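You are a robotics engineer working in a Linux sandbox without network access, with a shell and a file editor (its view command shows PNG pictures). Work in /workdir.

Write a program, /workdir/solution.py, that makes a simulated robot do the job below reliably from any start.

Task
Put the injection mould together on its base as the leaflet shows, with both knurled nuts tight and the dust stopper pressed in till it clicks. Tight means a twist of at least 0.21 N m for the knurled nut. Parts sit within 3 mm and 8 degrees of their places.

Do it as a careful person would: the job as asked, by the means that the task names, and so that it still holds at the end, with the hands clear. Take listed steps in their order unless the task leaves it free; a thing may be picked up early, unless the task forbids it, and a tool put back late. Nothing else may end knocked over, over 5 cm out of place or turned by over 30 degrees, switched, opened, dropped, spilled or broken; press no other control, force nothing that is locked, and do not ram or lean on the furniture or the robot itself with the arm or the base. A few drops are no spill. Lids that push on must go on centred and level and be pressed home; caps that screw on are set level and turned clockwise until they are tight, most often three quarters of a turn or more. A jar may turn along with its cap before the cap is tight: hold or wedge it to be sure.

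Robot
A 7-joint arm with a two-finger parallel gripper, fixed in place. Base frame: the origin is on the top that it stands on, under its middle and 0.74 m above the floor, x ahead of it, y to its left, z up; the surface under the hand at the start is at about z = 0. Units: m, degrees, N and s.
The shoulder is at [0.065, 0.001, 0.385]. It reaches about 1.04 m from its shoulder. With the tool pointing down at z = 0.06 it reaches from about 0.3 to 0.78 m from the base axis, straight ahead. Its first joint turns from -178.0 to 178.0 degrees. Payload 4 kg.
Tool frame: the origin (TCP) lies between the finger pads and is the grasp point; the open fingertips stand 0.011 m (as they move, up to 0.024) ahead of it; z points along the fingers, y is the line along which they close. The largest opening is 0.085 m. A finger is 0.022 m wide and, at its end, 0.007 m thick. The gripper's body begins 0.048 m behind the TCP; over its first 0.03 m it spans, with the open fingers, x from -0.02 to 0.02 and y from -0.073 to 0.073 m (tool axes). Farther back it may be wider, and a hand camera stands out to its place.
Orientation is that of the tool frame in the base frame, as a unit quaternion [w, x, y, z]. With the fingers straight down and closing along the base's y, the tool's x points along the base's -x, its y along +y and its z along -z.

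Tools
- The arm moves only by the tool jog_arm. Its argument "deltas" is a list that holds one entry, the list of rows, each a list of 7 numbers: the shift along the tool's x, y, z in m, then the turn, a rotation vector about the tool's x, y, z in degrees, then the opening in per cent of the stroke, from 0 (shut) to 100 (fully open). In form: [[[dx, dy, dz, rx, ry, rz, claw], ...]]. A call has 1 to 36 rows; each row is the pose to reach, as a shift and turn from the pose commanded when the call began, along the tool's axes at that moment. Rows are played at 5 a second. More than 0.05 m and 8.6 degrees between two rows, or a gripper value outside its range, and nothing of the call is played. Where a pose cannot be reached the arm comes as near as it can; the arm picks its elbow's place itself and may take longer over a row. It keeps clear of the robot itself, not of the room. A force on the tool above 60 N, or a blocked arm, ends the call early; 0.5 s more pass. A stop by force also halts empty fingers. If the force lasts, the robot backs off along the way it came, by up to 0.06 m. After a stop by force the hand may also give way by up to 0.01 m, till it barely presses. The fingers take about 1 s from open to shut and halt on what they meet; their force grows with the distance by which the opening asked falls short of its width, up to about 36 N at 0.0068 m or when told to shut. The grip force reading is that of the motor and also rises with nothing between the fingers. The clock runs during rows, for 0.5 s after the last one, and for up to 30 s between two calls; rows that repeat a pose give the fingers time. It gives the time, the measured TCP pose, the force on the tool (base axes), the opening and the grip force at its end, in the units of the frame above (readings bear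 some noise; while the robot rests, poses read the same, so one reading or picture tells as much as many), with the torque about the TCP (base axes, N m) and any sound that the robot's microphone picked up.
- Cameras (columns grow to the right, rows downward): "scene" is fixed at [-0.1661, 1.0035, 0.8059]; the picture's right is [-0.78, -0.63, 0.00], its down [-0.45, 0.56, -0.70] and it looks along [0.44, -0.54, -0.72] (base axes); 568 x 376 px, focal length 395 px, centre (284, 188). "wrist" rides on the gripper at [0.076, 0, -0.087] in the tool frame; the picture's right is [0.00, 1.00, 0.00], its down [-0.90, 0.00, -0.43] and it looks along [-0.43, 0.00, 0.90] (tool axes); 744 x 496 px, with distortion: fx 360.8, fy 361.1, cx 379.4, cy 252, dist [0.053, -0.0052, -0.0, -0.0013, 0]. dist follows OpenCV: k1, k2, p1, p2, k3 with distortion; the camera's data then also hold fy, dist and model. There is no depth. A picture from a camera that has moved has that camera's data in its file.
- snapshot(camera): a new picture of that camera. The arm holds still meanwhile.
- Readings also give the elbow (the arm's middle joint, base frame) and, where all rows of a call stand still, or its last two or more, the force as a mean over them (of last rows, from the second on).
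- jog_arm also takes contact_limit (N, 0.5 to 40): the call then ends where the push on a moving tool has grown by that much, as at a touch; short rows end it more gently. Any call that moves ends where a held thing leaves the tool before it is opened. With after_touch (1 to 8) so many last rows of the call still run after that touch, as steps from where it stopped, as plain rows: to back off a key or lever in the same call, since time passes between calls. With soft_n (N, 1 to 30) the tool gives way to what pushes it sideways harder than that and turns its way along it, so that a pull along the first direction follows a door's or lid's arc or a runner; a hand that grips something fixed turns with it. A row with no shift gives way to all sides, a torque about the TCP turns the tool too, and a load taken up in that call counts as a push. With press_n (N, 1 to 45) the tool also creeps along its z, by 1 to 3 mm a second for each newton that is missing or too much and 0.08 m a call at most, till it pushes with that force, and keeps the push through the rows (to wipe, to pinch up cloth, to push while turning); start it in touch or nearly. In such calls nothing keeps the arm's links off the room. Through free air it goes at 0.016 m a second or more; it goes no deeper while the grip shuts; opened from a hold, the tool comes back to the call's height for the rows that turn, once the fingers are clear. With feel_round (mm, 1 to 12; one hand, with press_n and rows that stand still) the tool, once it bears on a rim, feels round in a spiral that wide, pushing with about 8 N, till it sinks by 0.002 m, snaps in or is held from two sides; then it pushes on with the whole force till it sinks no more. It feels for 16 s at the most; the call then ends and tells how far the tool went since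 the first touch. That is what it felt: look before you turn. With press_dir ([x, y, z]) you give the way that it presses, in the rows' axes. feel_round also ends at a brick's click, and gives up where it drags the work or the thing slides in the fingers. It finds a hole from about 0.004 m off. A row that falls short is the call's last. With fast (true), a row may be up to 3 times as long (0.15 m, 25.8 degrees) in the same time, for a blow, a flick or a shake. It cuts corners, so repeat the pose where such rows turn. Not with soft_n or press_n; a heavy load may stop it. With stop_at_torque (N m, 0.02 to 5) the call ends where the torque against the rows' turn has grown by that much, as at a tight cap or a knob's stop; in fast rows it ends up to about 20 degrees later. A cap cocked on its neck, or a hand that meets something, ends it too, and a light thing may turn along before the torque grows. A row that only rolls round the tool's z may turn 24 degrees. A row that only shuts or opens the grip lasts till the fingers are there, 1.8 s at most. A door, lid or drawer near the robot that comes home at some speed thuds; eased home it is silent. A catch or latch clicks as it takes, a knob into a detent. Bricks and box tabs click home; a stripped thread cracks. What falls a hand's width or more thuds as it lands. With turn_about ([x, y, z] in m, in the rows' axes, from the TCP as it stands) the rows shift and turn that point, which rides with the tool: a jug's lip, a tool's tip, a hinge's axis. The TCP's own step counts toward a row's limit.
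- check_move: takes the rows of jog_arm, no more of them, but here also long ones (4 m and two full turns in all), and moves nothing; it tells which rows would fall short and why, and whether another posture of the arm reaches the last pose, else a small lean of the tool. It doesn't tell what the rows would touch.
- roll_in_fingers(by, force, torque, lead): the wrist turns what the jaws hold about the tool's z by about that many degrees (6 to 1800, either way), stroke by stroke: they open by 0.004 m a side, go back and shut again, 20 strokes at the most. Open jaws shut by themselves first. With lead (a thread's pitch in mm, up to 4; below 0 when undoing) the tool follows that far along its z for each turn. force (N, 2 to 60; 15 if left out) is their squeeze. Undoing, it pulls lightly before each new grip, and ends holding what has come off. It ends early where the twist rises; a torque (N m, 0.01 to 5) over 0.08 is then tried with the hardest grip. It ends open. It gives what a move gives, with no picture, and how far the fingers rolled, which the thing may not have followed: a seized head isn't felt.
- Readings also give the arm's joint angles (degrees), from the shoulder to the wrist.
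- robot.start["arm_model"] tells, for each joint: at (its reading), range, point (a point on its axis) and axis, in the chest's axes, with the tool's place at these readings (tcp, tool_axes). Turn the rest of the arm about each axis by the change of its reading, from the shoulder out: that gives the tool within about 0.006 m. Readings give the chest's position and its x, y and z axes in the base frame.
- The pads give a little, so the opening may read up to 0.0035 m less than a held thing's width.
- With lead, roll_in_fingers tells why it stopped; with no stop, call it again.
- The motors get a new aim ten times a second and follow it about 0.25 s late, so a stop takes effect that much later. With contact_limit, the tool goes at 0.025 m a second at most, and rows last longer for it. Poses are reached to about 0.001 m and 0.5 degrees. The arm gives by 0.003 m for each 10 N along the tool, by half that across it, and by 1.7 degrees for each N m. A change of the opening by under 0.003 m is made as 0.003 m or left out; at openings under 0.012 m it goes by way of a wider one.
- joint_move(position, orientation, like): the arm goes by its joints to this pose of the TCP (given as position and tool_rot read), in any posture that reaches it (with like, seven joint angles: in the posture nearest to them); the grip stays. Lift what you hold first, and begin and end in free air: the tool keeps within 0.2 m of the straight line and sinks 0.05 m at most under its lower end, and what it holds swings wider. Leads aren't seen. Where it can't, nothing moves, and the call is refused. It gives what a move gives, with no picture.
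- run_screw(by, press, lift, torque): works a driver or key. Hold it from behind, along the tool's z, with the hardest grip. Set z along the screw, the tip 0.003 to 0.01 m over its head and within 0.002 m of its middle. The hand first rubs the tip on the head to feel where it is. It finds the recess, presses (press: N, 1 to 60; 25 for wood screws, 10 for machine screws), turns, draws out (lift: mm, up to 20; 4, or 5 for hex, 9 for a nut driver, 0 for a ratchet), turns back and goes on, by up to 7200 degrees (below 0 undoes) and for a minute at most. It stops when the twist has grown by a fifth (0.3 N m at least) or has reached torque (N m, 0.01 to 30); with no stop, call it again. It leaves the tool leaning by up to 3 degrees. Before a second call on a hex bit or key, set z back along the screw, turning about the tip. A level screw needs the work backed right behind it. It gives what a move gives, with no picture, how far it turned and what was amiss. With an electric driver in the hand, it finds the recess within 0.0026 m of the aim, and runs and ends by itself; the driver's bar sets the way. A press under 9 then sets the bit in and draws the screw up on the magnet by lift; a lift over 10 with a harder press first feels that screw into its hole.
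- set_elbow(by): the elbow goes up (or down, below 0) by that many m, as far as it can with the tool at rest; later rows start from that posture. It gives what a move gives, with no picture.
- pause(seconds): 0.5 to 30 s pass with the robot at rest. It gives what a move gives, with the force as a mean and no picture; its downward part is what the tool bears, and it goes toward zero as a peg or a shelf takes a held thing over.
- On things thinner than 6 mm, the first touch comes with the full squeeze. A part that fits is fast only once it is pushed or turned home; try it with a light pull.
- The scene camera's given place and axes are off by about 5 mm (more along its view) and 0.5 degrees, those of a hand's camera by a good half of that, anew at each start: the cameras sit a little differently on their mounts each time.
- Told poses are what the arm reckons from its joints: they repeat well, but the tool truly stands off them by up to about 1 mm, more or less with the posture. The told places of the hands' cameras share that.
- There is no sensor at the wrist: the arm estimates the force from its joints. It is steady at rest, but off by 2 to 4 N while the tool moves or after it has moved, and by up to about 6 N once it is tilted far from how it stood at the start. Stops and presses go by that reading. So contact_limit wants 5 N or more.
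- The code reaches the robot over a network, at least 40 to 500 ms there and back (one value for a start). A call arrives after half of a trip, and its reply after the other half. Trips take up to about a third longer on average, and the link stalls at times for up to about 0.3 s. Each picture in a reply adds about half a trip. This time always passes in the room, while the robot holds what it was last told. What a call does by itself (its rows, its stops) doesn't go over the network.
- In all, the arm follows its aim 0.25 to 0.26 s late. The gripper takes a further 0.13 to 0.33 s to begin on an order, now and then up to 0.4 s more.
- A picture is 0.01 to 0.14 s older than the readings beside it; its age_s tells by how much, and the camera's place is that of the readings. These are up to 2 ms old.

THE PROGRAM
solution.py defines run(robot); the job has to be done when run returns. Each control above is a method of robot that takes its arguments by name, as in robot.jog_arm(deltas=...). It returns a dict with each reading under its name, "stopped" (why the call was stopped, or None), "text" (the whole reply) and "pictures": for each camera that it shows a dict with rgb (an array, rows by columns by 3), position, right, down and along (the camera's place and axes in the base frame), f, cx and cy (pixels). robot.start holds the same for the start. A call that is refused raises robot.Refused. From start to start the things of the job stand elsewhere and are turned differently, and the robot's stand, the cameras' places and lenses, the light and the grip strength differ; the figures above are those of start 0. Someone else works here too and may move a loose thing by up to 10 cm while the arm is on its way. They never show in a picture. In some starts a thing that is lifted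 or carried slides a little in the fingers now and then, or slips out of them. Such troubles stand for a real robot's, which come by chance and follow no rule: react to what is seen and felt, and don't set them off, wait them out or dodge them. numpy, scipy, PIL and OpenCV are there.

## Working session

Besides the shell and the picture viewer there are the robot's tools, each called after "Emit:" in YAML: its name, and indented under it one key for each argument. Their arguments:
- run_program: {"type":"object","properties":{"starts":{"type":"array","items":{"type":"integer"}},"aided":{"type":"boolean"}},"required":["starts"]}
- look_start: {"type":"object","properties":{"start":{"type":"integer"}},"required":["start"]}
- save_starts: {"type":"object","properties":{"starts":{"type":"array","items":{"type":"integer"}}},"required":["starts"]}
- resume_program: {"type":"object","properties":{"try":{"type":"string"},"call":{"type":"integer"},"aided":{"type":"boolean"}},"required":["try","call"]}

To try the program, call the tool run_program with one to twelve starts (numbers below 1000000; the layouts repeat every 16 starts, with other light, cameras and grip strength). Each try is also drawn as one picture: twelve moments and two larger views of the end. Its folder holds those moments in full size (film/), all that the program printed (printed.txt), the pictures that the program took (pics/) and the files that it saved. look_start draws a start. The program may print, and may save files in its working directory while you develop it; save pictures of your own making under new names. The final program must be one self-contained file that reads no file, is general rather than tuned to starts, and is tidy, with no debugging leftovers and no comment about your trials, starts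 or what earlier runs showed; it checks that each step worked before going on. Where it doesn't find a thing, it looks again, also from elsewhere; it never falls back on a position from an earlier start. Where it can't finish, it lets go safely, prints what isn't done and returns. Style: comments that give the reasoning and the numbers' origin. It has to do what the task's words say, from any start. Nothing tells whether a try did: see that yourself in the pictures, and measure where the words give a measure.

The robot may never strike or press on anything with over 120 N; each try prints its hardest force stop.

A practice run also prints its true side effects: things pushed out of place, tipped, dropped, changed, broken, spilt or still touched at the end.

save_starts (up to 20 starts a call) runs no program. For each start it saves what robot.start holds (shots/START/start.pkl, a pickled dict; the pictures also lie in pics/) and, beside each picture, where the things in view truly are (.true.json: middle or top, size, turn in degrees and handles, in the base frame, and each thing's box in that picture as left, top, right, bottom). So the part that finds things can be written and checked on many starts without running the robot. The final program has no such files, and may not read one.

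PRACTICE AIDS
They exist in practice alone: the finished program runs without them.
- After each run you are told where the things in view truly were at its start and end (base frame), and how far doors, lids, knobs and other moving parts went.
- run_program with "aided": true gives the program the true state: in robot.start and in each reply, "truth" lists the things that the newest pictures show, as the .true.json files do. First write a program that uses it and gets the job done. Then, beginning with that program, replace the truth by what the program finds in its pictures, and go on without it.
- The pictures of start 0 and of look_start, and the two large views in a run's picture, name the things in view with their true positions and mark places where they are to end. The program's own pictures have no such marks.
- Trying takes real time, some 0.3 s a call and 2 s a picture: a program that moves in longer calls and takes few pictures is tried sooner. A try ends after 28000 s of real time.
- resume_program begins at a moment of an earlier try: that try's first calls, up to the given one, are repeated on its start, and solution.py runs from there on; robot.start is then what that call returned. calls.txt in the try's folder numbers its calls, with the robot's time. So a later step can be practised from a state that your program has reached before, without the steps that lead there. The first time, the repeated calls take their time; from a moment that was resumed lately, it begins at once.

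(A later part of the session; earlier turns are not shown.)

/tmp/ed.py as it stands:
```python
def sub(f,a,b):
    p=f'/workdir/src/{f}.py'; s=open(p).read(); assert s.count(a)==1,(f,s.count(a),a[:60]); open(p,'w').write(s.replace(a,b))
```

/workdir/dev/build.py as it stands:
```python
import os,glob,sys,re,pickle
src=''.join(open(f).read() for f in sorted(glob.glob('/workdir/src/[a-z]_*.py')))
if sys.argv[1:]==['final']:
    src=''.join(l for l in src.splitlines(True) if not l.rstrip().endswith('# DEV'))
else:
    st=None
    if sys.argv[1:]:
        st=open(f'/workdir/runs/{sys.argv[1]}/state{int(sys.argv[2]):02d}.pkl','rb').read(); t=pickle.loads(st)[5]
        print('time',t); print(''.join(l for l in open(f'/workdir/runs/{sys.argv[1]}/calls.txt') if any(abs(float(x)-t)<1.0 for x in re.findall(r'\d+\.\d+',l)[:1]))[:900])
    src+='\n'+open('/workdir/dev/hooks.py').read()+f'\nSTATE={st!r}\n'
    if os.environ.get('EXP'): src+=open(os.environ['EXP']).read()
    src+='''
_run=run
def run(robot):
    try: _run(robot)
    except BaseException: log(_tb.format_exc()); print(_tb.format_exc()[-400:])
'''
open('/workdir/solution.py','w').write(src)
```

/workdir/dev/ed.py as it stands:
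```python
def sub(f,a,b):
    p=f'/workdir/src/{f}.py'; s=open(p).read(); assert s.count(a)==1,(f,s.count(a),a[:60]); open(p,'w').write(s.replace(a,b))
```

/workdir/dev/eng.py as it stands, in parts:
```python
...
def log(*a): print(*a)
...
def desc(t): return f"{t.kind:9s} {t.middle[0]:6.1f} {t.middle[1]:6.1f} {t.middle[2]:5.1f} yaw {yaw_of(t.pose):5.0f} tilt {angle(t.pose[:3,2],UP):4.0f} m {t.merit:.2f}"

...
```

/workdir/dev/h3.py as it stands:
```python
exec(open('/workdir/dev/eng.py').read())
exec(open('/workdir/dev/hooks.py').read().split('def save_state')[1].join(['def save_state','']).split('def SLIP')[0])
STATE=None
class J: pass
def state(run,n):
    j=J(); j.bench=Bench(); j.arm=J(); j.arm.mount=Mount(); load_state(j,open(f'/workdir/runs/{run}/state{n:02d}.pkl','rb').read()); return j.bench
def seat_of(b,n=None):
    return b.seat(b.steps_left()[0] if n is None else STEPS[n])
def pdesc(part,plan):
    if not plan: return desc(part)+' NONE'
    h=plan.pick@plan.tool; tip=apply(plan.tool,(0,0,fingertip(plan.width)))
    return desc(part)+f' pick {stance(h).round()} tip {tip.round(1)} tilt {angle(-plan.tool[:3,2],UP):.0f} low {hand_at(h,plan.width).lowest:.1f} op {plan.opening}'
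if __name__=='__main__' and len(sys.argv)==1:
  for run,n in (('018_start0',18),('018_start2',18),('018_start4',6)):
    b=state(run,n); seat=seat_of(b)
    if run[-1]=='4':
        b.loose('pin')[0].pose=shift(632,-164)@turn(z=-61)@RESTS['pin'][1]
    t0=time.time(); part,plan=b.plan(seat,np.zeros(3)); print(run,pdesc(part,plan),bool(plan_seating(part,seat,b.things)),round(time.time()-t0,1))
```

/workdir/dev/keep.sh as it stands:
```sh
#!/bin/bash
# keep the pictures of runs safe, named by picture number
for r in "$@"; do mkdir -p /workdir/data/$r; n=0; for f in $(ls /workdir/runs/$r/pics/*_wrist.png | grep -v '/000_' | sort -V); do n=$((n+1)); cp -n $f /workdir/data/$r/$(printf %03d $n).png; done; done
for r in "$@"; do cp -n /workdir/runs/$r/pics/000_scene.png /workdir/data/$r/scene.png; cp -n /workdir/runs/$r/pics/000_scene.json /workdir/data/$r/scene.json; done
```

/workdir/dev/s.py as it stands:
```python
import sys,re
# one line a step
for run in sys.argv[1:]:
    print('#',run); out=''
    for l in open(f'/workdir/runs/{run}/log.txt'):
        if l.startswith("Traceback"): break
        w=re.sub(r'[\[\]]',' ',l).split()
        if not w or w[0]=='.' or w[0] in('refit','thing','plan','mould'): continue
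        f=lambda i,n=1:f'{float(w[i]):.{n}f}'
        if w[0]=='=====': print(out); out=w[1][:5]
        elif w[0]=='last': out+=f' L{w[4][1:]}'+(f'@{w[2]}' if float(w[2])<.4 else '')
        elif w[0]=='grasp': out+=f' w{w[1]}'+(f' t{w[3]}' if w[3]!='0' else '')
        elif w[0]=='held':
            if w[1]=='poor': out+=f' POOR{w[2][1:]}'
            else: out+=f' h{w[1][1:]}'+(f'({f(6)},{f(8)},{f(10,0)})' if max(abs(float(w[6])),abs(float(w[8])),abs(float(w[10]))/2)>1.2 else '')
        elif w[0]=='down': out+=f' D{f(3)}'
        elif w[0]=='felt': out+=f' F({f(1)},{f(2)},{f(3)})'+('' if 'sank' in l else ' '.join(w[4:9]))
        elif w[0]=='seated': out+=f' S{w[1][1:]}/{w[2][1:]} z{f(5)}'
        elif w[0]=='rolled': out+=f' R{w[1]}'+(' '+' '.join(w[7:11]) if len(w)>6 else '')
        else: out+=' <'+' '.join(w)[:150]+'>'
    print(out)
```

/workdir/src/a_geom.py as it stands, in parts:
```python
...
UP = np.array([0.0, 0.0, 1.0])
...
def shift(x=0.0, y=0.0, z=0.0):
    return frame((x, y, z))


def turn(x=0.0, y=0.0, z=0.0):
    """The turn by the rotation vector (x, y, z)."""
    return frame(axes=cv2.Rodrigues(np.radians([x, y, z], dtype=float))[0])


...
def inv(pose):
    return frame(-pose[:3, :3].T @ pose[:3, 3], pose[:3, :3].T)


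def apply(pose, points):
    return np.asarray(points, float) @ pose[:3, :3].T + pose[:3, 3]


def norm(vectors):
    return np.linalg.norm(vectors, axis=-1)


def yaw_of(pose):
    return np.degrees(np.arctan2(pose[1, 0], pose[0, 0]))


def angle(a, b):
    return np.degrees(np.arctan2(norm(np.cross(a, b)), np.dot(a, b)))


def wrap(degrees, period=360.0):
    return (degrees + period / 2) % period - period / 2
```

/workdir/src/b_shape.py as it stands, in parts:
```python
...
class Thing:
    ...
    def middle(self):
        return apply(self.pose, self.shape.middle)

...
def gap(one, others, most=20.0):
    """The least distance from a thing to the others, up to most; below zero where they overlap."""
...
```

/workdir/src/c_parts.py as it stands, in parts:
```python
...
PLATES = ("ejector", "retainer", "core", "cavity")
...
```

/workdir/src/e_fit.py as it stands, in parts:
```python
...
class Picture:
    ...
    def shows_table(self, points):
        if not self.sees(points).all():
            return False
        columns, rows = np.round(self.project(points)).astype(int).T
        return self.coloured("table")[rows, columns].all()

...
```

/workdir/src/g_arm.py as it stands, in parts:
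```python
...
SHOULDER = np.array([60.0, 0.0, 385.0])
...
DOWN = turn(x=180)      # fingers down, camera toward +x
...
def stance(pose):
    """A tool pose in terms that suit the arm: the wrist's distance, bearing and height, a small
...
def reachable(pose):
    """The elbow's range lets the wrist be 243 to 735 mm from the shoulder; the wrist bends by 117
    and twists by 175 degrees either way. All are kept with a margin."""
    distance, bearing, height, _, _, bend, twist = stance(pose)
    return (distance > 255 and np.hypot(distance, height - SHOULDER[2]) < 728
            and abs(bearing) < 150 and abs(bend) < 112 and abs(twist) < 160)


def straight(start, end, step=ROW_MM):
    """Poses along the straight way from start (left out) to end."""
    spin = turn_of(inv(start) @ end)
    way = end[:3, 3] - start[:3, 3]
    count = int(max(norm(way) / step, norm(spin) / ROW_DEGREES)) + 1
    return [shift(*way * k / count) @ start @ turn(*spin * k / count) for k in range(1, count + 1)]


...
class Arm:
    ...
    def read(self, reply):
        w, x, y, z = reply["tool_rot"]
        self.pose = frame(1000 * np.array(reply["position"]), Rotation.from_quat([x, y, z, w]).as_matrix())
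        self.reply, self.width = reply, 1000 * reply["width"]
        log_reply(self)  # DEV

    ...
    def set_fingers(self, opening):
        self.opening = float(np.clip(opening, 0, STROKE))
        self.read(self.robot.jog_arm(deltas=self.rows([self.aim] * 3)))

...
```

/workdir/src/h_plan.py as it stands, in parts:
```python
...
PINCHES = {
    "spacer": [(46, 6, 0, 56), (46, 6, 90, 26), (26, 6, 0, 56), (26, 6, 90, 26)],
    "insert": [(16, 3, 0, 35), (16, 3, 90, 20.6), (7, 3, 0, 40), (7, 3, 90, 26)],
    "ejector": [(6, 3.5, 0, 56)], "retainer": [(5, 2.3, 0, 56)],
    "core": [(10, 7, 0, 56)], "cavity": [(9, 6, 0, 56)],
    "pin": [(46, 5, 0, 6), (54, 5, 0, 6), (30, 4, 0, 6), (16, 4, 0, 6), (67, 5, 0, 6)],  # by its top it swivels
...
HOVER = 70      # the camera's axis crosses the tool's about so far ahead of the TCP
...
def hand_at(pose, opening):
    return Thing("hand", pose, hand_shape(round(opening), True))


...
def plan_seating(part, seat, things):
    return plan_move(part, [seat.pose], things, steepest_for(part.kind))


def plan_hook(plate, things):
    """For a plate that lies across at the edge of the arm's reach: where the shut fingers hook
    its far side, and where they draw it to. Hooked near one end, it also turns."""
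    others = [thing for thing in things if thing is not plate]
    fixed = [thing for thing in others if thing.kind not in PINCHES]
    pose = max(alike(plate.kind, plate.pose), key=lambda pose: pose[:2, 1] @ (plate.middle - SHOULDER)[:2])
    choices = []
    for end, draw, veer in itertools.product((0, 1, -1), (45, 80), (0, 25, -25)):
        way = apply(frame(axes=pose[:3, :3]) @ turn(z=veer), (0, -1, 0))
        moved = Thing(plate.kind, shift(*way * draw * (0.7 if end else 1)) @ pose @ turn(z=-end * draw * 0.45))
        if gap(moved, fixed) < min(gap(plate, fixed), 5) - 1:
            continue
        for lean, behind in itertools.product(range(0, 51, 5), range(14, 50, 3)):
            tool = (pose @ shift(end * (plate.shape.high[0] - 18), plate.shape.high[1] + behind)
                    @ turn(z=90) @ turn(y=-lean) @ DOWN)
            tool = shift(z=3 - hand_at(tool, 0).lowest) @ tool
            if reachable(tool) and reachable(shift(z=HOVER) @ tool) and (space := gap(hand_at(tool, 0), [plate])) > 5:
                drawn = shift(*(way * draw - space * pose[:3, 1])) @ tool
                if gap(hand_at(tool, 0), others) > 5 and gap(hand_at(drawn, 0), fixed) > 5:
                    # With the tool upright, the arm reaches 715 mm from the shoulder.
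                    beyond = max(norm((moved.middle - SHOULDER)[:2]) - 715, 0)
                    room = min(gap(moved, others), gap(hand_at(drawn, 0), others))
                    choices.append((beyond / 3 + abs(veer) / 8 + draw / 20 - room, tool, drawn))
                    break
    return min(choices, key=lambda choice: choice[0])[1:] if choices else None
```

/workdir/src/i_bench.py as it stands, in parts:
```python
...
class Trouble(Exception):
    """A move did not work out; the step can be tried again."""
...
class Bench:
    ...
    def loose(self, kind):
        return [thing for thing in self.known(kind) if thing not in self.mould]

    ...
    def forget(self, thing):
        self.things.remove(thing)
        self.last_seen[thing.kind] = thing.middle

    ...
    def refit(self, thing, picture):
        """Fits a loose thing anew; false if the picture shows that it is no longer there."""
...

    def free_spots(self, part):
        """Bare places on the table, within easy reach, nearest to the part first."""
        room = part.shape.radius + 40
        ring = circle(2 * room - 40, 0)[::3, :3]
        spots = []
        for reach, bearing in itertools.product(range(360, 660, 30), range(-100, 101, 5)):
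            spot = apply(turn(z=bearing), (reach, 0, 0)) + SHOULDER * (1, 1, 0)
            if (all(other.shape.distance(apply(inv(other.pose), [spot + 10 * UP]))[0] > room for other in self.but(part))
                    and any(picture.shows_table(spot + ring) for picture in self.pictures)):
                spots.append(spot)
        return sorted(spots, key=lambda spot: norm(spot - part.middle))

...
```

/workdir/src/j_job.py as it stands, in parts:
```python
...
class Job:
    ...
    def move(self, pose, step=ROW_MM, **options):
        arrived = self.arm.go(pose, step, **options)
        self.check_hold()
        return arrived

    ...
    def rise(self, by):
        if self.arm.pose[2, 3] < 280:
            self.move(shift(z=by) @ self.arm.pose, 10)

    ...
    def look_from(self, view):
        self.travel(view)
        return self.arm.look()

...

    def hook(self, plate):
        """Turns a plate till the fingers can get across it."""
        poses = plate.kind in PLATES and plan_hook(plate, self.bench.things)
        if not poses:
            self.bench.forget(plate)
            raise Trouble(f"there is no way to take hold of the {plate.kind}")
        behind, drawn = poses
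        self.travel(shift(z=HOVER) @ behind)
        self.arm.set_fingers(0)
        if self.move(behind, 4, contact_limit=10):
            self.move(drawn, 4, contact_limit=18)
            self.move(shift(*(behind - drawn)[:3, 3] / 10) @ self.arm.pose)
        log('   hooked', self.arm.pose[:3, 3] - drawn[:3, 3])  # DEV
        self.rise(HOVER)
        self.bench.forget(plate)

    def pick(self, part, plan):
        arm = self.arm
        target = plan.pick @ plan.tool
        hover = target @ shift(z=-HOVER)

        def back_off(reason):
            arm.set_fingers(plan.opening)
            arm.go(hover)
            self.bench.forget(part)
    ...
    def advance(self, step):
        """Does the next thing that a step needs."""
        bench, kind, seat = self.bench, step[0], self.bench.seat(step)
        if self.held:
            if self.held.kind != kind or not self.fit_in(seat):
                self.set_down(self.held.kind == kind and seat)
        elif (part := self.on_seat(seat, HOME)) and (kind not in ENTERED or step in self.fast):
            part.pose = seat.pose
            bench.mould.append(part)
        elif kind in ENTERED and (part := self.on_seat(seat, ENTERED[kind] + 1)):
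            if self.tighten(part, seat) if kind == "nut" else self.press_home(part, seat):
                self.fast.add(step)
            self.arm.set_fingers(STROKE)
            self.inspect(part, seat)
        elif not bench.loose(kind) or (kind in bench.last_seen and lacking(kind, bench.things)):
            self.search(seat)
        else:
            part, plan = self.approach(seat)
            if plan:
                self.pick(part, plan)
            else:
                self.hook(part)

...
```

```bash
cd /workdir && R="023_start18 023_start19 023_start21 023_start23 023_start25 023_start26"; dev/keep.sh $R; python dev/s.py $R | sed -E 's/<hole pin[^>]*>//g; s/POOR\.[0-9]+ //g' | grep -v '^[a-z]* L[.0-9]* w[.0-9]* \(t[0-9]* \)\?h[.0-9]* h[.0-9]* h[.0-9]* D-\?[01]\.[0-9] S[./0-9]* z-\?[01]\.[0-9]$' | cut -c1-420; grep -c untangle runs/023*/log.txt; grep 'thing' runs/023_start26/log.txt | head -30 | tr -s ' ' | cut -c1-60
```

```text
# 023_start18
     <calibrated 0.78 0.83 0.6 0.77 0.86 0.72>
eject <hooked 12.14 0. -0.8> <search ejector 849. 207. 6. pictures to 30> <searched 'ejector 797.9 212.9 5.8 yaw 63 tilt 0 m 0.85'> L.86 w55.9 t15 h.87 h.84(1.4,4.5,3) h.82 D0.3 S.81/.61 z0.1
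pin L.68 w5.9 h.65 h.7 h.67 D5.8 F(0.4,0.9,-1.4) h.67(-0.9,-2.8,-2) S.62/.85 z1.1
pin L.7 w5.9 h.72(1.5,12.5,0) h.77 h.74 D0.5 S.69/.57 z0.1
inser L.68 w35.1 t23 h.65 h.62 h.61 D19.2 F(-3.8,-1.3,9.1) F(-0.9,-2.2,-1.0) h.59 S.65/.71 z0.6
nut L.68 w30.0 h.63 h.72 h.67 D7.2 <started 7.0 7.0> S.77/.0 z7.5 R5.0 R3.3 R1.9 the twist at the R1.8 the twist at the S.76/.0 z0.5
nut L.7 w30.0 h.57 h.64 h.65 D6.5 <started 6.3 6.3> S.77/.0 z6.8 R4.9 R3.7 R2.9 the twist at the R2.8 the twist at the S.75/.0 z-0.0
ring L.85 w52.1 h.84 <!! trouble the ring slipped from the fingers 496. -100.7 130.5 1381.4> <search ring 495. -101. 113. pictures to 131> <searched 'ring 480.9 -181.2 5.8 yaw -0 tilt 0 m 0.84'> <!! trouble the ring is no longer there 480.2 -181.1 93.5 1414.3> <search ring 479. -182. 6. pictures to 136> <searched 'ring 536.5 -127.0 5.9 yaw 0 tilt 0 m 0.86'> L.83 w51.6 h.8 h.78 h.8 D0.3 S.87/.0 z0.5
stopp L.59 w19.7 t37 h.62 h.64 <set down -1.0 stopper 507.5 -38.2 8.9 yaw 45 tilt 90 m 0.64> L.79 w19.7 t37 h.68 h.67 h.72 D2.6 S.66/.8 z1.9 <pressed True -1.7 -10.9, -4.9, 46.3> S.58/.8 z0.3
# 023_start19
 <calibrated 0.87 0.88 0.75 0.62 0.88 0.8>
pin <search pin 727. -164. 12. pictures to 35>     <searched 'pin 661.7 -88.2 47.7 yaw 130 tilt 0 m 0.63', 'pin 635.6 -57.7 47.9 yaw 130 tilt 0 m 0.61', 'pin 687.7 -118.8 48.1 yaw 130 tilt 0 m 0.59', 'p> L.67 w6.1 h.72 h.72 h.69 D0.2 S.63/.57 z0.2
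inser L.68 w34.9 t15 h.74(-1.0,2.2,1) h.77(1.1,-2.6,-3) h.77 D10.1 F(-0.8,-0.4,0.5) h.85 S.77/.72 z2.0
nut L.67 w29.2 h.72 h.71 h.73 D7.5 <started 6.8 6.8> S.7/.0 z6.7 R4.9 R2.1 R0.1 the twist at the R-0.1 the twist at the S.72/.67 z-0.5
nut L.73 w30.0 t8 h.68(-0.9,1.6,-0) h.68 <set down -0.8 nut 464.8 -482.6 7.2 yaw -45 tilt 0 m 0.68> L.69 w30.0 h.68 h.72 h.66 D7.6 <started 7.1 7.1> S.72/.0 z6.8 R3.1 R0.5 R-0.5 the twist at the R-0.6 the twist at the S.76/.64 z-0.4
stopp L.67 w19.5 t8 h.71 h.69 h.69 D1.4 S.6/.8 z1.2 <pressed True -1.8 -10.3, 0.2, 44.8> S.72/.8 z0.2
# 023_start21
     <calibrated 0.83 0.82 0.74 0.61 0.73 0.84>
pin L.62 w6.0 h.62(-1.1,1.4,-0) h.62 h.64 D-0.8 S.55/.57 z-0.6
pin L.63 w6.0 t8 h.62(-1.4,-0.1,-0) h.65(1.8,0.1,1) h.65 D3.2 F(2.1,1.9,2.2) h.56(-1.7,-0.1,-1) S.76/.57 z0.5
core L.79 w56.0 <!! trouble the core slipped from the fingers 302.2 -87.7 73.5 663.7> <search core 302. -88. 60. pictures to 80> <searched 'core 304.1 -86.2 10.2 yaw 176 tilt 0 m 0.80'> L.79 w56.0 h.8 h.7 h.7 D0.3 S.76/.97 z0.5
inser L.64 w34.8 t30 h.62 h.64 h.69(2.3,-1.8,2) D12.9 F(-0.4,-1.0,2.6) h.74 S.71/.72 z3.4 L.73 w34.8 t2 <!! trouble the insert slipped from the fingers 518.1 -186.2 172.4 832.6> <search insert 517. -185. 144. pictures to 98> <hole insert 516.8 -184.7 92.5 yaw 135 tilt 0 m 0.77> <searched 'insert 864.7 -326.6 9.9 yaw 54 tilt 0 m 0.72', 'insert 516.8 -184.7 92.5 yaw 135 tilt 0 m 0.77'>
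inser L.62 w20.8 t30 h.78(-4.6,3.9,1) h.77(4.4,-2.9,1) h.73 D8.4 F(0.9,0.7,-2.0) h.72 S.74/.72 z1.9
nut L.71 w29.5 h.66 h.63 h.63 D7.4 <started 6.9 6.9> S.72/.0 z6.7 R3.9 R1.1 R-0.3 the twist at the R-0.5 the twist at the S.72/.67 z-0.5
nut L.74 w30.0 t30 h.72 h.72 <set down -0.0 nut 506.1 -445.4 8.0 yaw -45 tilt 0 m 0.72> L.69 w30.0 h.68 h.67 h.69 D7.6 <started 7.0 7.0> S.72/.0 z6.6 R3.8 R1.8 R0.9 the twist at the R0.8 the twist at the S.73/.64 z-0.3
stopp L.75 w19.5 h.6 h.69 h.66 D0.9 S.74/.8 z1.1 <pressed True -1.1 -13.4, 5.7, 44.8> S.65/.8 z0.3
# 023_start23
     <calibrated 0.83 0.85 0.62 0.79 0.77 0.87>
space L.77 w56.2 h.86 h.84(0.1,4.5,-0) h.82 D0.3 S.75/.93 z0.2
eject L.86 w56.2 h.88 <!! trouble the ejector slipped from the fingers 340.6 301.4 163.2 193.1> <search ejector 340. 301. 146. pictures to 32> <searched 'ejector 311.8 316.3 5.9 yaw 85 tilt 0 m 0.83'> L.84 w56.2 h.88 h.83 h.82 D0.2 S.85/.77 z0.1
inser L.66 w34.9 h.76 h.73 h.71 D9.8 F(-1.2,-0.7,-0.5) h.75 S.75/.71 z1.0
inser L.62 w25.9 t38 h.58(-4.7,3.2,-1) h.64(3.5,-1.1,1) h.65 <set down -2.1 insert 473.4 72.8 7.9 yaw 60 tilt 0 m 0.65> L.68 w34.9 h.69 h.64 h.61 D9.6 F(-0.6,-0.7,-0.3) h.7 S.76/.71 z1.2
nut L.63 w28.8 h.66 h.71 h.74 D7.1 <started 6.7 6.7> S.68/.0 z7.2 R3.6 R0.7 R-1.5 the twist at the R-1.7 the twist at the S.69/.0 z0.1
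nut L.68 w29.5 t7 h.66 h.66 <set down 0.1 nut 651.9 215.4 8.1 yaw 15 tilt 0 m 0.66> L.63 w29.5 h.58 h.65 h.63 D7.2 <started 6.6 6.6> S.75/.0 z6.7 R5.1 R2.7 R1.2 the twist at the R1.1 the twist at the S.73/.64 z-0.3
stopp L.75 w20.2 h.68 h.66 h.68 D0.9 S.7/.8 z0.9 <pressed True -1.4 -11.8, -7.1, 46.1> S.67/.8 z-0.0
# 023_start25
    <calibrated 0.9 0.87 0.81 0.63 0.87 0.78>
pin  L.69 w6.1 h.72 h.71 h.7 D0.5 S.63/.57 z0.3
sprin L.73 w15.7 t15 h.75 h.69 h.73 D0.3 S.0/.04 z0.6 <search spring 420. 235. 57. pictures to 77> <hole spring 419.3 235.0 56.8 yaw -0 tilt 0 m 0.88> <searched 'spring 419.3 235.0 56.8 yaw -0 tilt 0 m 0.88'>
inser L.67 w34.8 h.75 h.69 h.7 D10.1 F(-0.7,-1.4,0.1) h.72 S.73/.71 z1.0
nut L.65 w28.7 h.68 h.72 h.7 D7.6 <started 7.5 7.5> S.71/.0 z7.2 R4.7 R2.4 R1.6 the twist at the R1.6 S.7/.0 z0.2
nut L.69 w29.6 t7 h.69 h.64 <set down -0.3 nut 630.7 266.6 7.7 yaw 30 tilt 0 m 0.64> L.69 w29.6 h.68 h.68 h.72 D7.5 <started 6.9 7.0> S.71/.0 z7.2 R3.9 R1.6 R1.1 the twist at the R1.1 the twist at the S.69/.0 z0.1
ring L.82 w51.6 h.77 h.84 h.87 D16.0 F(1.1,-0.7,-2.3) h.81(-0.8,-2.7,-0) S.87/.0 z0.5
stopp L.78 w20.0 h.65(-1.2,-0.1,-1) h.69 h.71 D1.5 S.77/.8 z1.4 <pressed True -1.1 -7.5, -5.7, 44.7> S.77/.8 z0.1
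# 023_start26
     <calibrated 0.87 0.85 0.81 0.63 0.7 0.88>
space L.53 w55.9 t37 h.78 h.79(1.5,-0.0,0) h.8 D0.8 S.71/.94 z0.1
retai <!! trouble the retainer is no longer there 333.8 335.9 93. 395.2> <search retainer 333. 337. 5. pictures to 61> <searched 'retainer 279.4 369.3 4.7 yaw 55 tilt 0 m 0.79'> L.86 w55.9 h.83 h.8 h.8 D0.4 S.78/.71 z0.2
sprin L.68 w14.8 t7 h.76 h.71 h.72 D27.7 F(1.3,-0.2,-1.6) h.63 S.85/.92 z0.6
core <!! trouble there is no way to take hold of the core 201.1 127.2 193.1 587.0> <search core 164. 93. 10. pictures to 84> <searched 'core 164.4 93.2 10.1 yaw 88 tilt 0 m 0.78'> <!! trouble there is no way to take hold of the core 200.3 126. 193.8 618.8> <search core 164. 93. 10. pictures to 88> <searched 'core 164.2 93.1 10.0 yaw 88 tilt 0 m 0.77'> <!! trouble there is no way to take hold of the core 201. 125.9 19
runs/023_start18/log.txt:0
runs/023_start19/log.txt:0
runs/023_start21/log.txt:0
runs/023_start23/log.txt:0
runs/023_start25/log.txt:0
runs/023_start26/log.txt:0
 thing stand 0.5 43.0 450.0 yaw 0 tilt 0 m 0.00
 thing cavity 173.7 237.6 9.1 yaw -2 tilt 0 m 0.84
 thing ejector 156.9 368.0 6.0 yaw 24 tilt 0 m 0.88
 thing rack 577.3 307.0 12.1 yaw 2 tilt 0 m 0.76
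 thing leaflet 366.4 529.7 130.4 yaw 3 tilt 59 m 0.00
 thing prop 361.9 629.8 2.7 yaw 3 tilt 0 m 0.00
 thing retainer 333.4 337.0 4.9 yaw 54 tilt 0 m 0.83
 thing spacer 24.1 264.1 26.0 yaw 144 tilt 0 m 0.80
 thing insert 454.9 43.3 9.9 yaw 89 tilt 0 m 0.66
 thing spring 433.4 89.9 14.8 yaw 0 tilt 0 m 0.81
 thing base 425.7 185.3 60.5 yaw -0 tilt 0 m 0.64
 thing core 164.3 93.5 10.0 yaw 88 tilt 0 m 0.72
 thing nut 428.3 388.2 8.1 yaw -0 tilt 0 m 0.74
 thing spacer 315.7 45.7 25.9 yaw 163 tilt 0 m 0.78
 thing stopper 831.3 157.7 9.5 yaw -0 tilt 0 m 0.75
 thing ring 764.7 105.9 6.1 yaw -0 tilt 0 m 0.87
 thing insert 629.3 149.3 10.0 yaw 62 tilt 0 m 0.69
 thing spring 713.1 365.0 14.6 yaw -0 tilt 0 m 0.78
 thing nut 770.8 304.8 7.9 yaw 0 tilt 0 m 0.73
 thing bush 832.9 337.8 16.9 yaw -0 tilt 0 m 0.63
 thing pin 547.5 306.1 48.7 yaw 2 tilt 0 m 0.66
 thing pin 587.5 307.0 48.1 yaw 2 tilt 0 m 0.61
 thing pin 507.4 305.1 48.1 yaw 2 tilt 0 m 0.57
 thing pin 467.3 304.0 48.3 yaw 2 tilt 0 m 0.57
```

View /workdir/runs/023_start26/pics/000_scene.png

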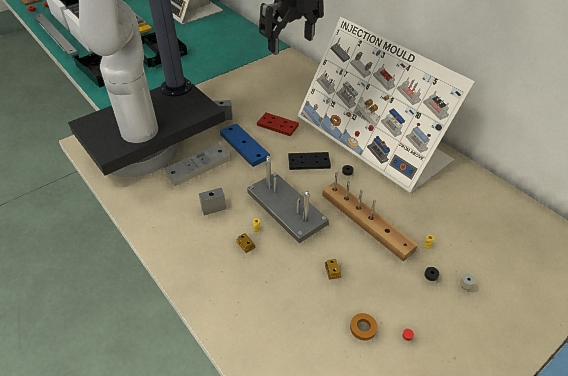

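```bash
cd /workdir && grep -h 'rolled' runs/023_start25/log.txt | grep -v '^      \.' | cut -c1-330 | head -5; python - <<'EOF'
exec(open('/workdir/dev/ed.py').read())
s=open('/workdir/src/h_plan.py').read()
s=s[:s.index('def plan_hook')]+'''def fingers_behind(part, axes, aside, things):
    """The tool pose with the shut fingertips just behind a part, to push it along the x of the
    axes, and how far they are from it; None if the hand cannot get there from above."""
    points = apply(inv(axes), apply(part.pose, part.shape.points))
    back = points[abs(points[:, 1] - aside) < 11, 0].min(initial=0)
    height = max(part.lowest + 3, part.middle[2] - 8)
    for lean, twist in itertools.product(sorted(range(-50, 51, 5), key=abs), (0, 180)):
        tool = axes @ shift(back, aside) @ turn(y=lean) @ turn(z=twist) @ DOWN
        tool = shift(z=height - hand_at(tool, 0).lowest) @ tool
        for behind in range(-12, 50, 3):
            pose = shift(*-behind * axes[:3, 0]) @ tool
            if (space := gap(hand_at(pose, 0), [part])) > 5:
                if all(reachable(shift(z=up) @ pose) and gap(hand_at(shift(z=up) @ pose, 0), things) > 3 for up in (0, 15, 35, HOVER)):
                    return pose, space
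                break
    return None


def plan_nudge(part, seat, things, is_table):
    """For a part that cannot be gripped where it lies: the tool poses between which the shut
    fingertips push it to a better place. A plate that is pushed near one end also turns."""
    others = [thing for thing in things if thing is not part]
    fixed = [thing for thing in others if thing.kind not in PINCHES]
    flat, choices = part.kind in PLATES, []
    for yaw, end, length in itertools.product(range(0, 360, 30), (0, 1, -1) if flat else (0,), (45, 80) if flat else (30, 55)):
        axes = shift(*part.middle) @ turn(z=yaw_of(part.pose) + yaw)
        if end and abs(wrap(yaw - 90, 180)) > 30:
            continue
        moved = Thing(part.kind, axes @ shift(length * (0.7 if end else 1)) @ turn(z=-0.45 * end * length) @ inv(axes) @ part.pose)
        if gap(moved, fixed) > min(gap(part, fixed), 5) - 1:
            # With the tool upright, the arm works from 300 to 715 mm from the shoulder.
            beyond = max(abs(norm((moved.middle - SHOULDER)[:2]) - 507) - 207, 0)
            ahead = apply(axes, (length + part.shape.radius, 0, -part.middle[2]))
            cost = (beyond / 3 + length / 20 - gap(moved, others) + 15 * (not is_table(ahead))
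                    + flat * abs(wrap(yaw, 90)) / 6)
            choices.append((cost, axes, end * (part.shape.high[0] - 18), length, moved))
    pushes = []
    for cost, axes, aside, length, moved in sorted(choices, key=lambda choice: choice[0]):
        if len(pushes) < 6 and (found := fingers_behind(part, axes, aside, others)):
            start, end = found[0], shift(*(length + found[1]) * axes[:3, 0]) @ found[0]
            if reachable(end) and all(gap(hand_at(pose, 0), fixed) > 3 for pose in straight(start, end, 15)):
                pushes.append((cost + 20 * (not plan_seating(moved, seat, others)) - min(gap(hand_at(end, 0), others), 0), start, end))
    return min(pushes, key=lambda push: push[0])[1:] if pushes else None
'''
open('/workdir/src/h_plan.py','w').write(s)
sub('i_bench','''    def free_spots(self, part):''','''    def is_table(self, points):
        return any(picture.shows_table(np.reshape(points, (-1, 3))) for picture in self.pictures)

    def free_spots(self, part):''')
sub('i_bench','and any(picture.shows_table(spot + ring) for picture in self.pictures)):','and self.is_table(spot + ring)):')
s=open('/workdir/src/j_job.py').read()
a=s.index('    def hook(self'); b=s.index('    def pick(self')
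s=s[:a]+'''    def nudge(self, part, seat):
        """Pushes a part to where the fingers can get round it."""
        poses = plan_nudge(part, seat, self.bench.things, self.bench.is_table)
        if not poses:
            self.bench.missed.append(part.middle)
            self.bench.forget(part)
            raise Trouble(f"there is no way to take hold of the {part.kind}")
        start, end = poses
        picture = self.look_from(shift(z=HOVER) @ start)
        there = self.bench.refit(part, picture)
        self.bench.forget(part)
        self.arm.set_fingers(0)
        if there and self.move(start, 4, contact_limit=10):
            self.move(end, 4, contact_limit=18)
            self.move(shift(*(start - end)[:3, 3] / 10) @ self.arm.pose)
        log('   nudged', self.arm.pose[:3, 3] - end[:3, 3])  # DEV
        self.rise(HOVER)

'''+s[b:]
s=s.replace('self.hook(part)','self.nudge(part, seat)')
open('/workdir/src/j_job.py','w').write(s)
EOF
cat > dev/q3.py <<'EOF'
import sys; sys.argv=['x','y']
exec(open('/workdir/dev/h3.py').read())
def go(b,e):
    t0=time.time(); r=plan_nudge(e,seat_of(b),b.things,b.is_table)
    print(desc(e),r and (r[0][:3,3].round(),r[1][:3,3].round(),stance(r[0]).round(),round(angle(r[0][:3,2],-UP))),round(time.time()-t0,1))
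b=state('022_start2',2); e=b.loose('ejector')[0]
for x,y,yaw in ((849,207,91),(875,147,94),(844,140,112),(900,200,100)):
    e.pose=shift(x,y)@turn(z=yaw); go(b,e)
b=state('023_start26',10); e=b.loose('core')[0]; go(b,e)
for x,y,yaw in ((155,60,90),(170,0,80),(150,130,110)):
    e.pose=shift(x,y)@turn(z=yaw); go(b,e)
EOF
python dev/q3.py
```

```text
   rolled 4.7 : 940.0 strokes: 6
   rolled 2.4 : 720.0 strokes: 5
   rolled 1.6 : 332.0 strokes: 4 stopped: the twist at the wrist rose to the torque asked for
   rolled 1.6 : 30.0 strokes: 1
   rolled 3.9 : 930.0 strokes: 6
ejector    849.0  207.0   6.0 yaw    91 tilt    0 m 0.85 (array([892., 233.,  30.]), array([818., 189.,  30.]), array([716.,  12., 298.,   4.,  -9.,  41.,  21.]), 30) 1.6
ejector    875.0  147.0   6.0 yaw    94 tilt    0 m 0.85 (array([918., 126.,  29.]), array([841., 164.,  29.]), array([712.,  17., 266.,  -4.,  37.,  41., 117.]), 40) 3.5
ejector    844.0  140.0   6.0 yaw   112 tilt    0 m 0.85 (array([891., 133.,  28.]), array([806., 145.,  28.]), array([636.,  15., 247.,  -4.,  79.,  12.,  85.]), 45) 4.1
ejector    900.0  200.0   6.0 yaw   100 tilt    0 m 0.85 (array([936., 206.,  29.]), array([851., 191.,  29.]), array([702.,  14., 266.,  -3.,   0.,  23.,  -2.]), 40) 1.4
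core       164.7   94.1  10.2 yaw    88 tilt    0 m 0.76 None 4.3
core       155.0   60.0  10.0 yaw    90 tilt    0 m 0.76 None 3.6
core       170.0    0.0  10.0 yaw    80 tilt    0 m 0.76 (array([150., 102.,  28.]), array([216.,  46.,  28.]), array([261.,  -9., 247.,   4., -51.,  23.,  24.]), 45) 3.8
core       150.0  130.0  10.0 yaw   110 tilt    0 m 0.76 None 4.3
```

```bash
cd /workdir && python - <<'EOF'
exec(open('/workdir/dev/ed.py').read())
sub('h_plan','''                if all(reachable(shift(z=up) @ pose) and gap(hand_at(shift(z=up) @ pose, 0), things) > 3 for up in (0, 15, 35, HOVER)):
''','''                way_in = [pose @ shift(z=-back) for back in (0, 20, 45, HOVER)]
                if all(reachable(step) and gap(hand_at(step, 0), things) > 3 for step in way_in):
''')
sub('h_plan','''    back = points[abs(points[:, 1] - aside) < 11, 0].min(initial=0)''','''    rear = points[abs(points[:, 1] - aside) < 11, 0].min(initial=0)''')
sub('h_plan','axes @ shift(back, aside)','axes @ shift(rear, aside)')
sub('h_plan','None if the hand cannot get there from above.','None if the hand cannot get there.')
sub('j_job','picture = self.look_from(shift(z=HOVER) @ start)','picture = self.look_from(start @ shift(z=-HOVER))')
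sub('j_job','''        self.rise(HOVER)

    def pick''','''        self.move(self.arm.pose @ shift(z=-HOVER), 10)

    def pick''')
EOF
python dev/q3.py
```

```text
ejector    849.0  207.0   6.0 yaw    91 tilt    0 m 0.85 (array([892., 233.,  30.]), array([818., 189.,  30.]), array([ 716.,   12.,  298.,    4.,   -9.,   41., -159.]), 30) 1.6
ejector    875.0  147.0   6.0 yaw    94 tilt    0 m 0.85 (array([918., 126.,  29.]), array([841., 164.,  29.]), array([712.,  17., 266.,  -4.,  37.,  41., 117.]), 40) 3.4
ejector    844.0  140.0   6.0 yaw   112 tilt    0 m 0.85 (array([891., 133.,  28.]), array([806., 145.,  28.]), array([636.,  15., 247.,  -4.,  79.,  12.,  85.]), 45) 4.1
ejector    900.0  200.0   6.0 yaw   100 tilt    0 m 0.85 (array([936., 206.,  29.]), array([851., 191.,  29.]), array([702.,  14., 266.,  -3.,   0.,  23.,  -2.]), 40) 1.4
core       164.7   94.1  10.2 yaw    88 tilt    0 m 0.76 (array([122.,  96.,  30.]), array([208.,  93.,  30.]), array([255.,  20., 283.,   4., -41.,  13.,  21.]), 35) 4.6
core       155.0   60.0  10.0 yaw    90 tilt    0 m 0.76 (array([112., 125.,  28.]), array([162., 125.,  28.]), array([298.,  25., 247.,   4., -30.,  28.,   7.]), 45) 3.9
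core       170.0    0.0  10.0 yaw    80 tilt    0 m 0.76 (array([139.,  71.,  29.]), array([224.,  56.,  29.]), array([257.,   9., 283.,   4., -32.,  13.,  15.]), 35) 4.0
core       150.0  130.0  10.0 yaw   110 tilt    0 m 0.76 None 4.5
```

```bash
cd /workdir && python - <<'EOF'
exec(open('/workdir/dev/ed.py').read())
sub('h_plan','''    for lean, twist in itertools.product(sorted(range(-50, 51, 5), key=abs), (0, 180)):
        tool = axes @ shift(rear, aside) @ turn(y=lean) @ turn(z=twist) @ DOWN
        tool = shift(z=height - hand_at(tool, 0).lowest) @ tool
        for behind''','''    tools = [axes @ shift(rear, aside) @ turn(y=lean) @ turn(z=twist) @ DOWN
             for lean in range(-50, 51, 5) for twist in (0, 180)]
    for tool in sorted((shift(z=height - hand_at(tool, 0).lowest) @ tool for tool in tools), key=strain):
        for behind''')
sub('h_plan','''def fingers_behind(''','''def strain(pose):
    """How far a pose is from an easy one: upright, untwisted, the wrist bent and not too near."""
    distance, _, _, _, _, bend, twist = stance(pose)
    return angle(pose[:3, 2], -UP) + abs(twist) / 10 + max(300 - distance, 0) + 2 * max(25 - abs(bend), 0)


def fingers_behind(''')
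EOF
python dev/q3.py; python dev/build.py
```

```text
ejector    849.0  207.0   6.0 yaw    91 tilt    0 m 0.85 (array([892., 233.,  30.]), array([818., 189.,  30.]), array([716.,  12., 298.,   4.,  -9.,  41.,  21.]), 30) 1.5
ejector    875.0  147.0   6.0 yaw    94 tilt    0 m 0.85 (array([918., 126.,  29.]), array([841., 164.,  29.]), array([712.,  17., 266.,  -4.,  37.,  41., -63.]), 40) 3.3
ejector    844.0  140.0   6.0 yaw   112 tilt    0 m 0.85 (array([891., 133.,  27.]), array([807., 145.,  27.]), array([619.,  16., 226.,  -4., -65., -15.,  48.]), 50) 3.9
ejector    900.0  200.0   6.0 yaw   100 tilt    0 m 0.85 (array([936., 206.,  29.]), array([851., 191.,  29.]), array([702.,  14., 266.,  -3.,   0.,  23.,  -2.]), 40) 1.3
core       164.7   94.1  10.2 yaw    88 tilt    0 m 0.76 (array([122.,  96.,  28.]), array([207.,  93.,  28.]), array([294.,  17., 247.,   4., -22.,  27.,   4.]), 45) 4.1
core       155.0   60.0  10.0 yaw    90 tilt    0 m 0.76 (array([112., 125.,  28.]), array([162., 125.,  28.]), array([298.,  25., 247.,   4., -30.,  28.,   7.]), 45) 3.6
core       170.0    0.0  10.0 yaw    80 tilt    0 m 0.76 (array([139.,  71.,  28.]), array([223.,  57.,  28.]), array([296.,   6., 247.,   4., -17.,  28.,   2.]), 45) 2.9
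core       150.0  130.0  10.0 yaw   110 tilt    0 m 0.76 (array([233.,  61.,  29.]), array([167., 116.,  29.]), array([332., -12., 266.,   4., -28.,  31.,   0.]), 40) 4.2
```

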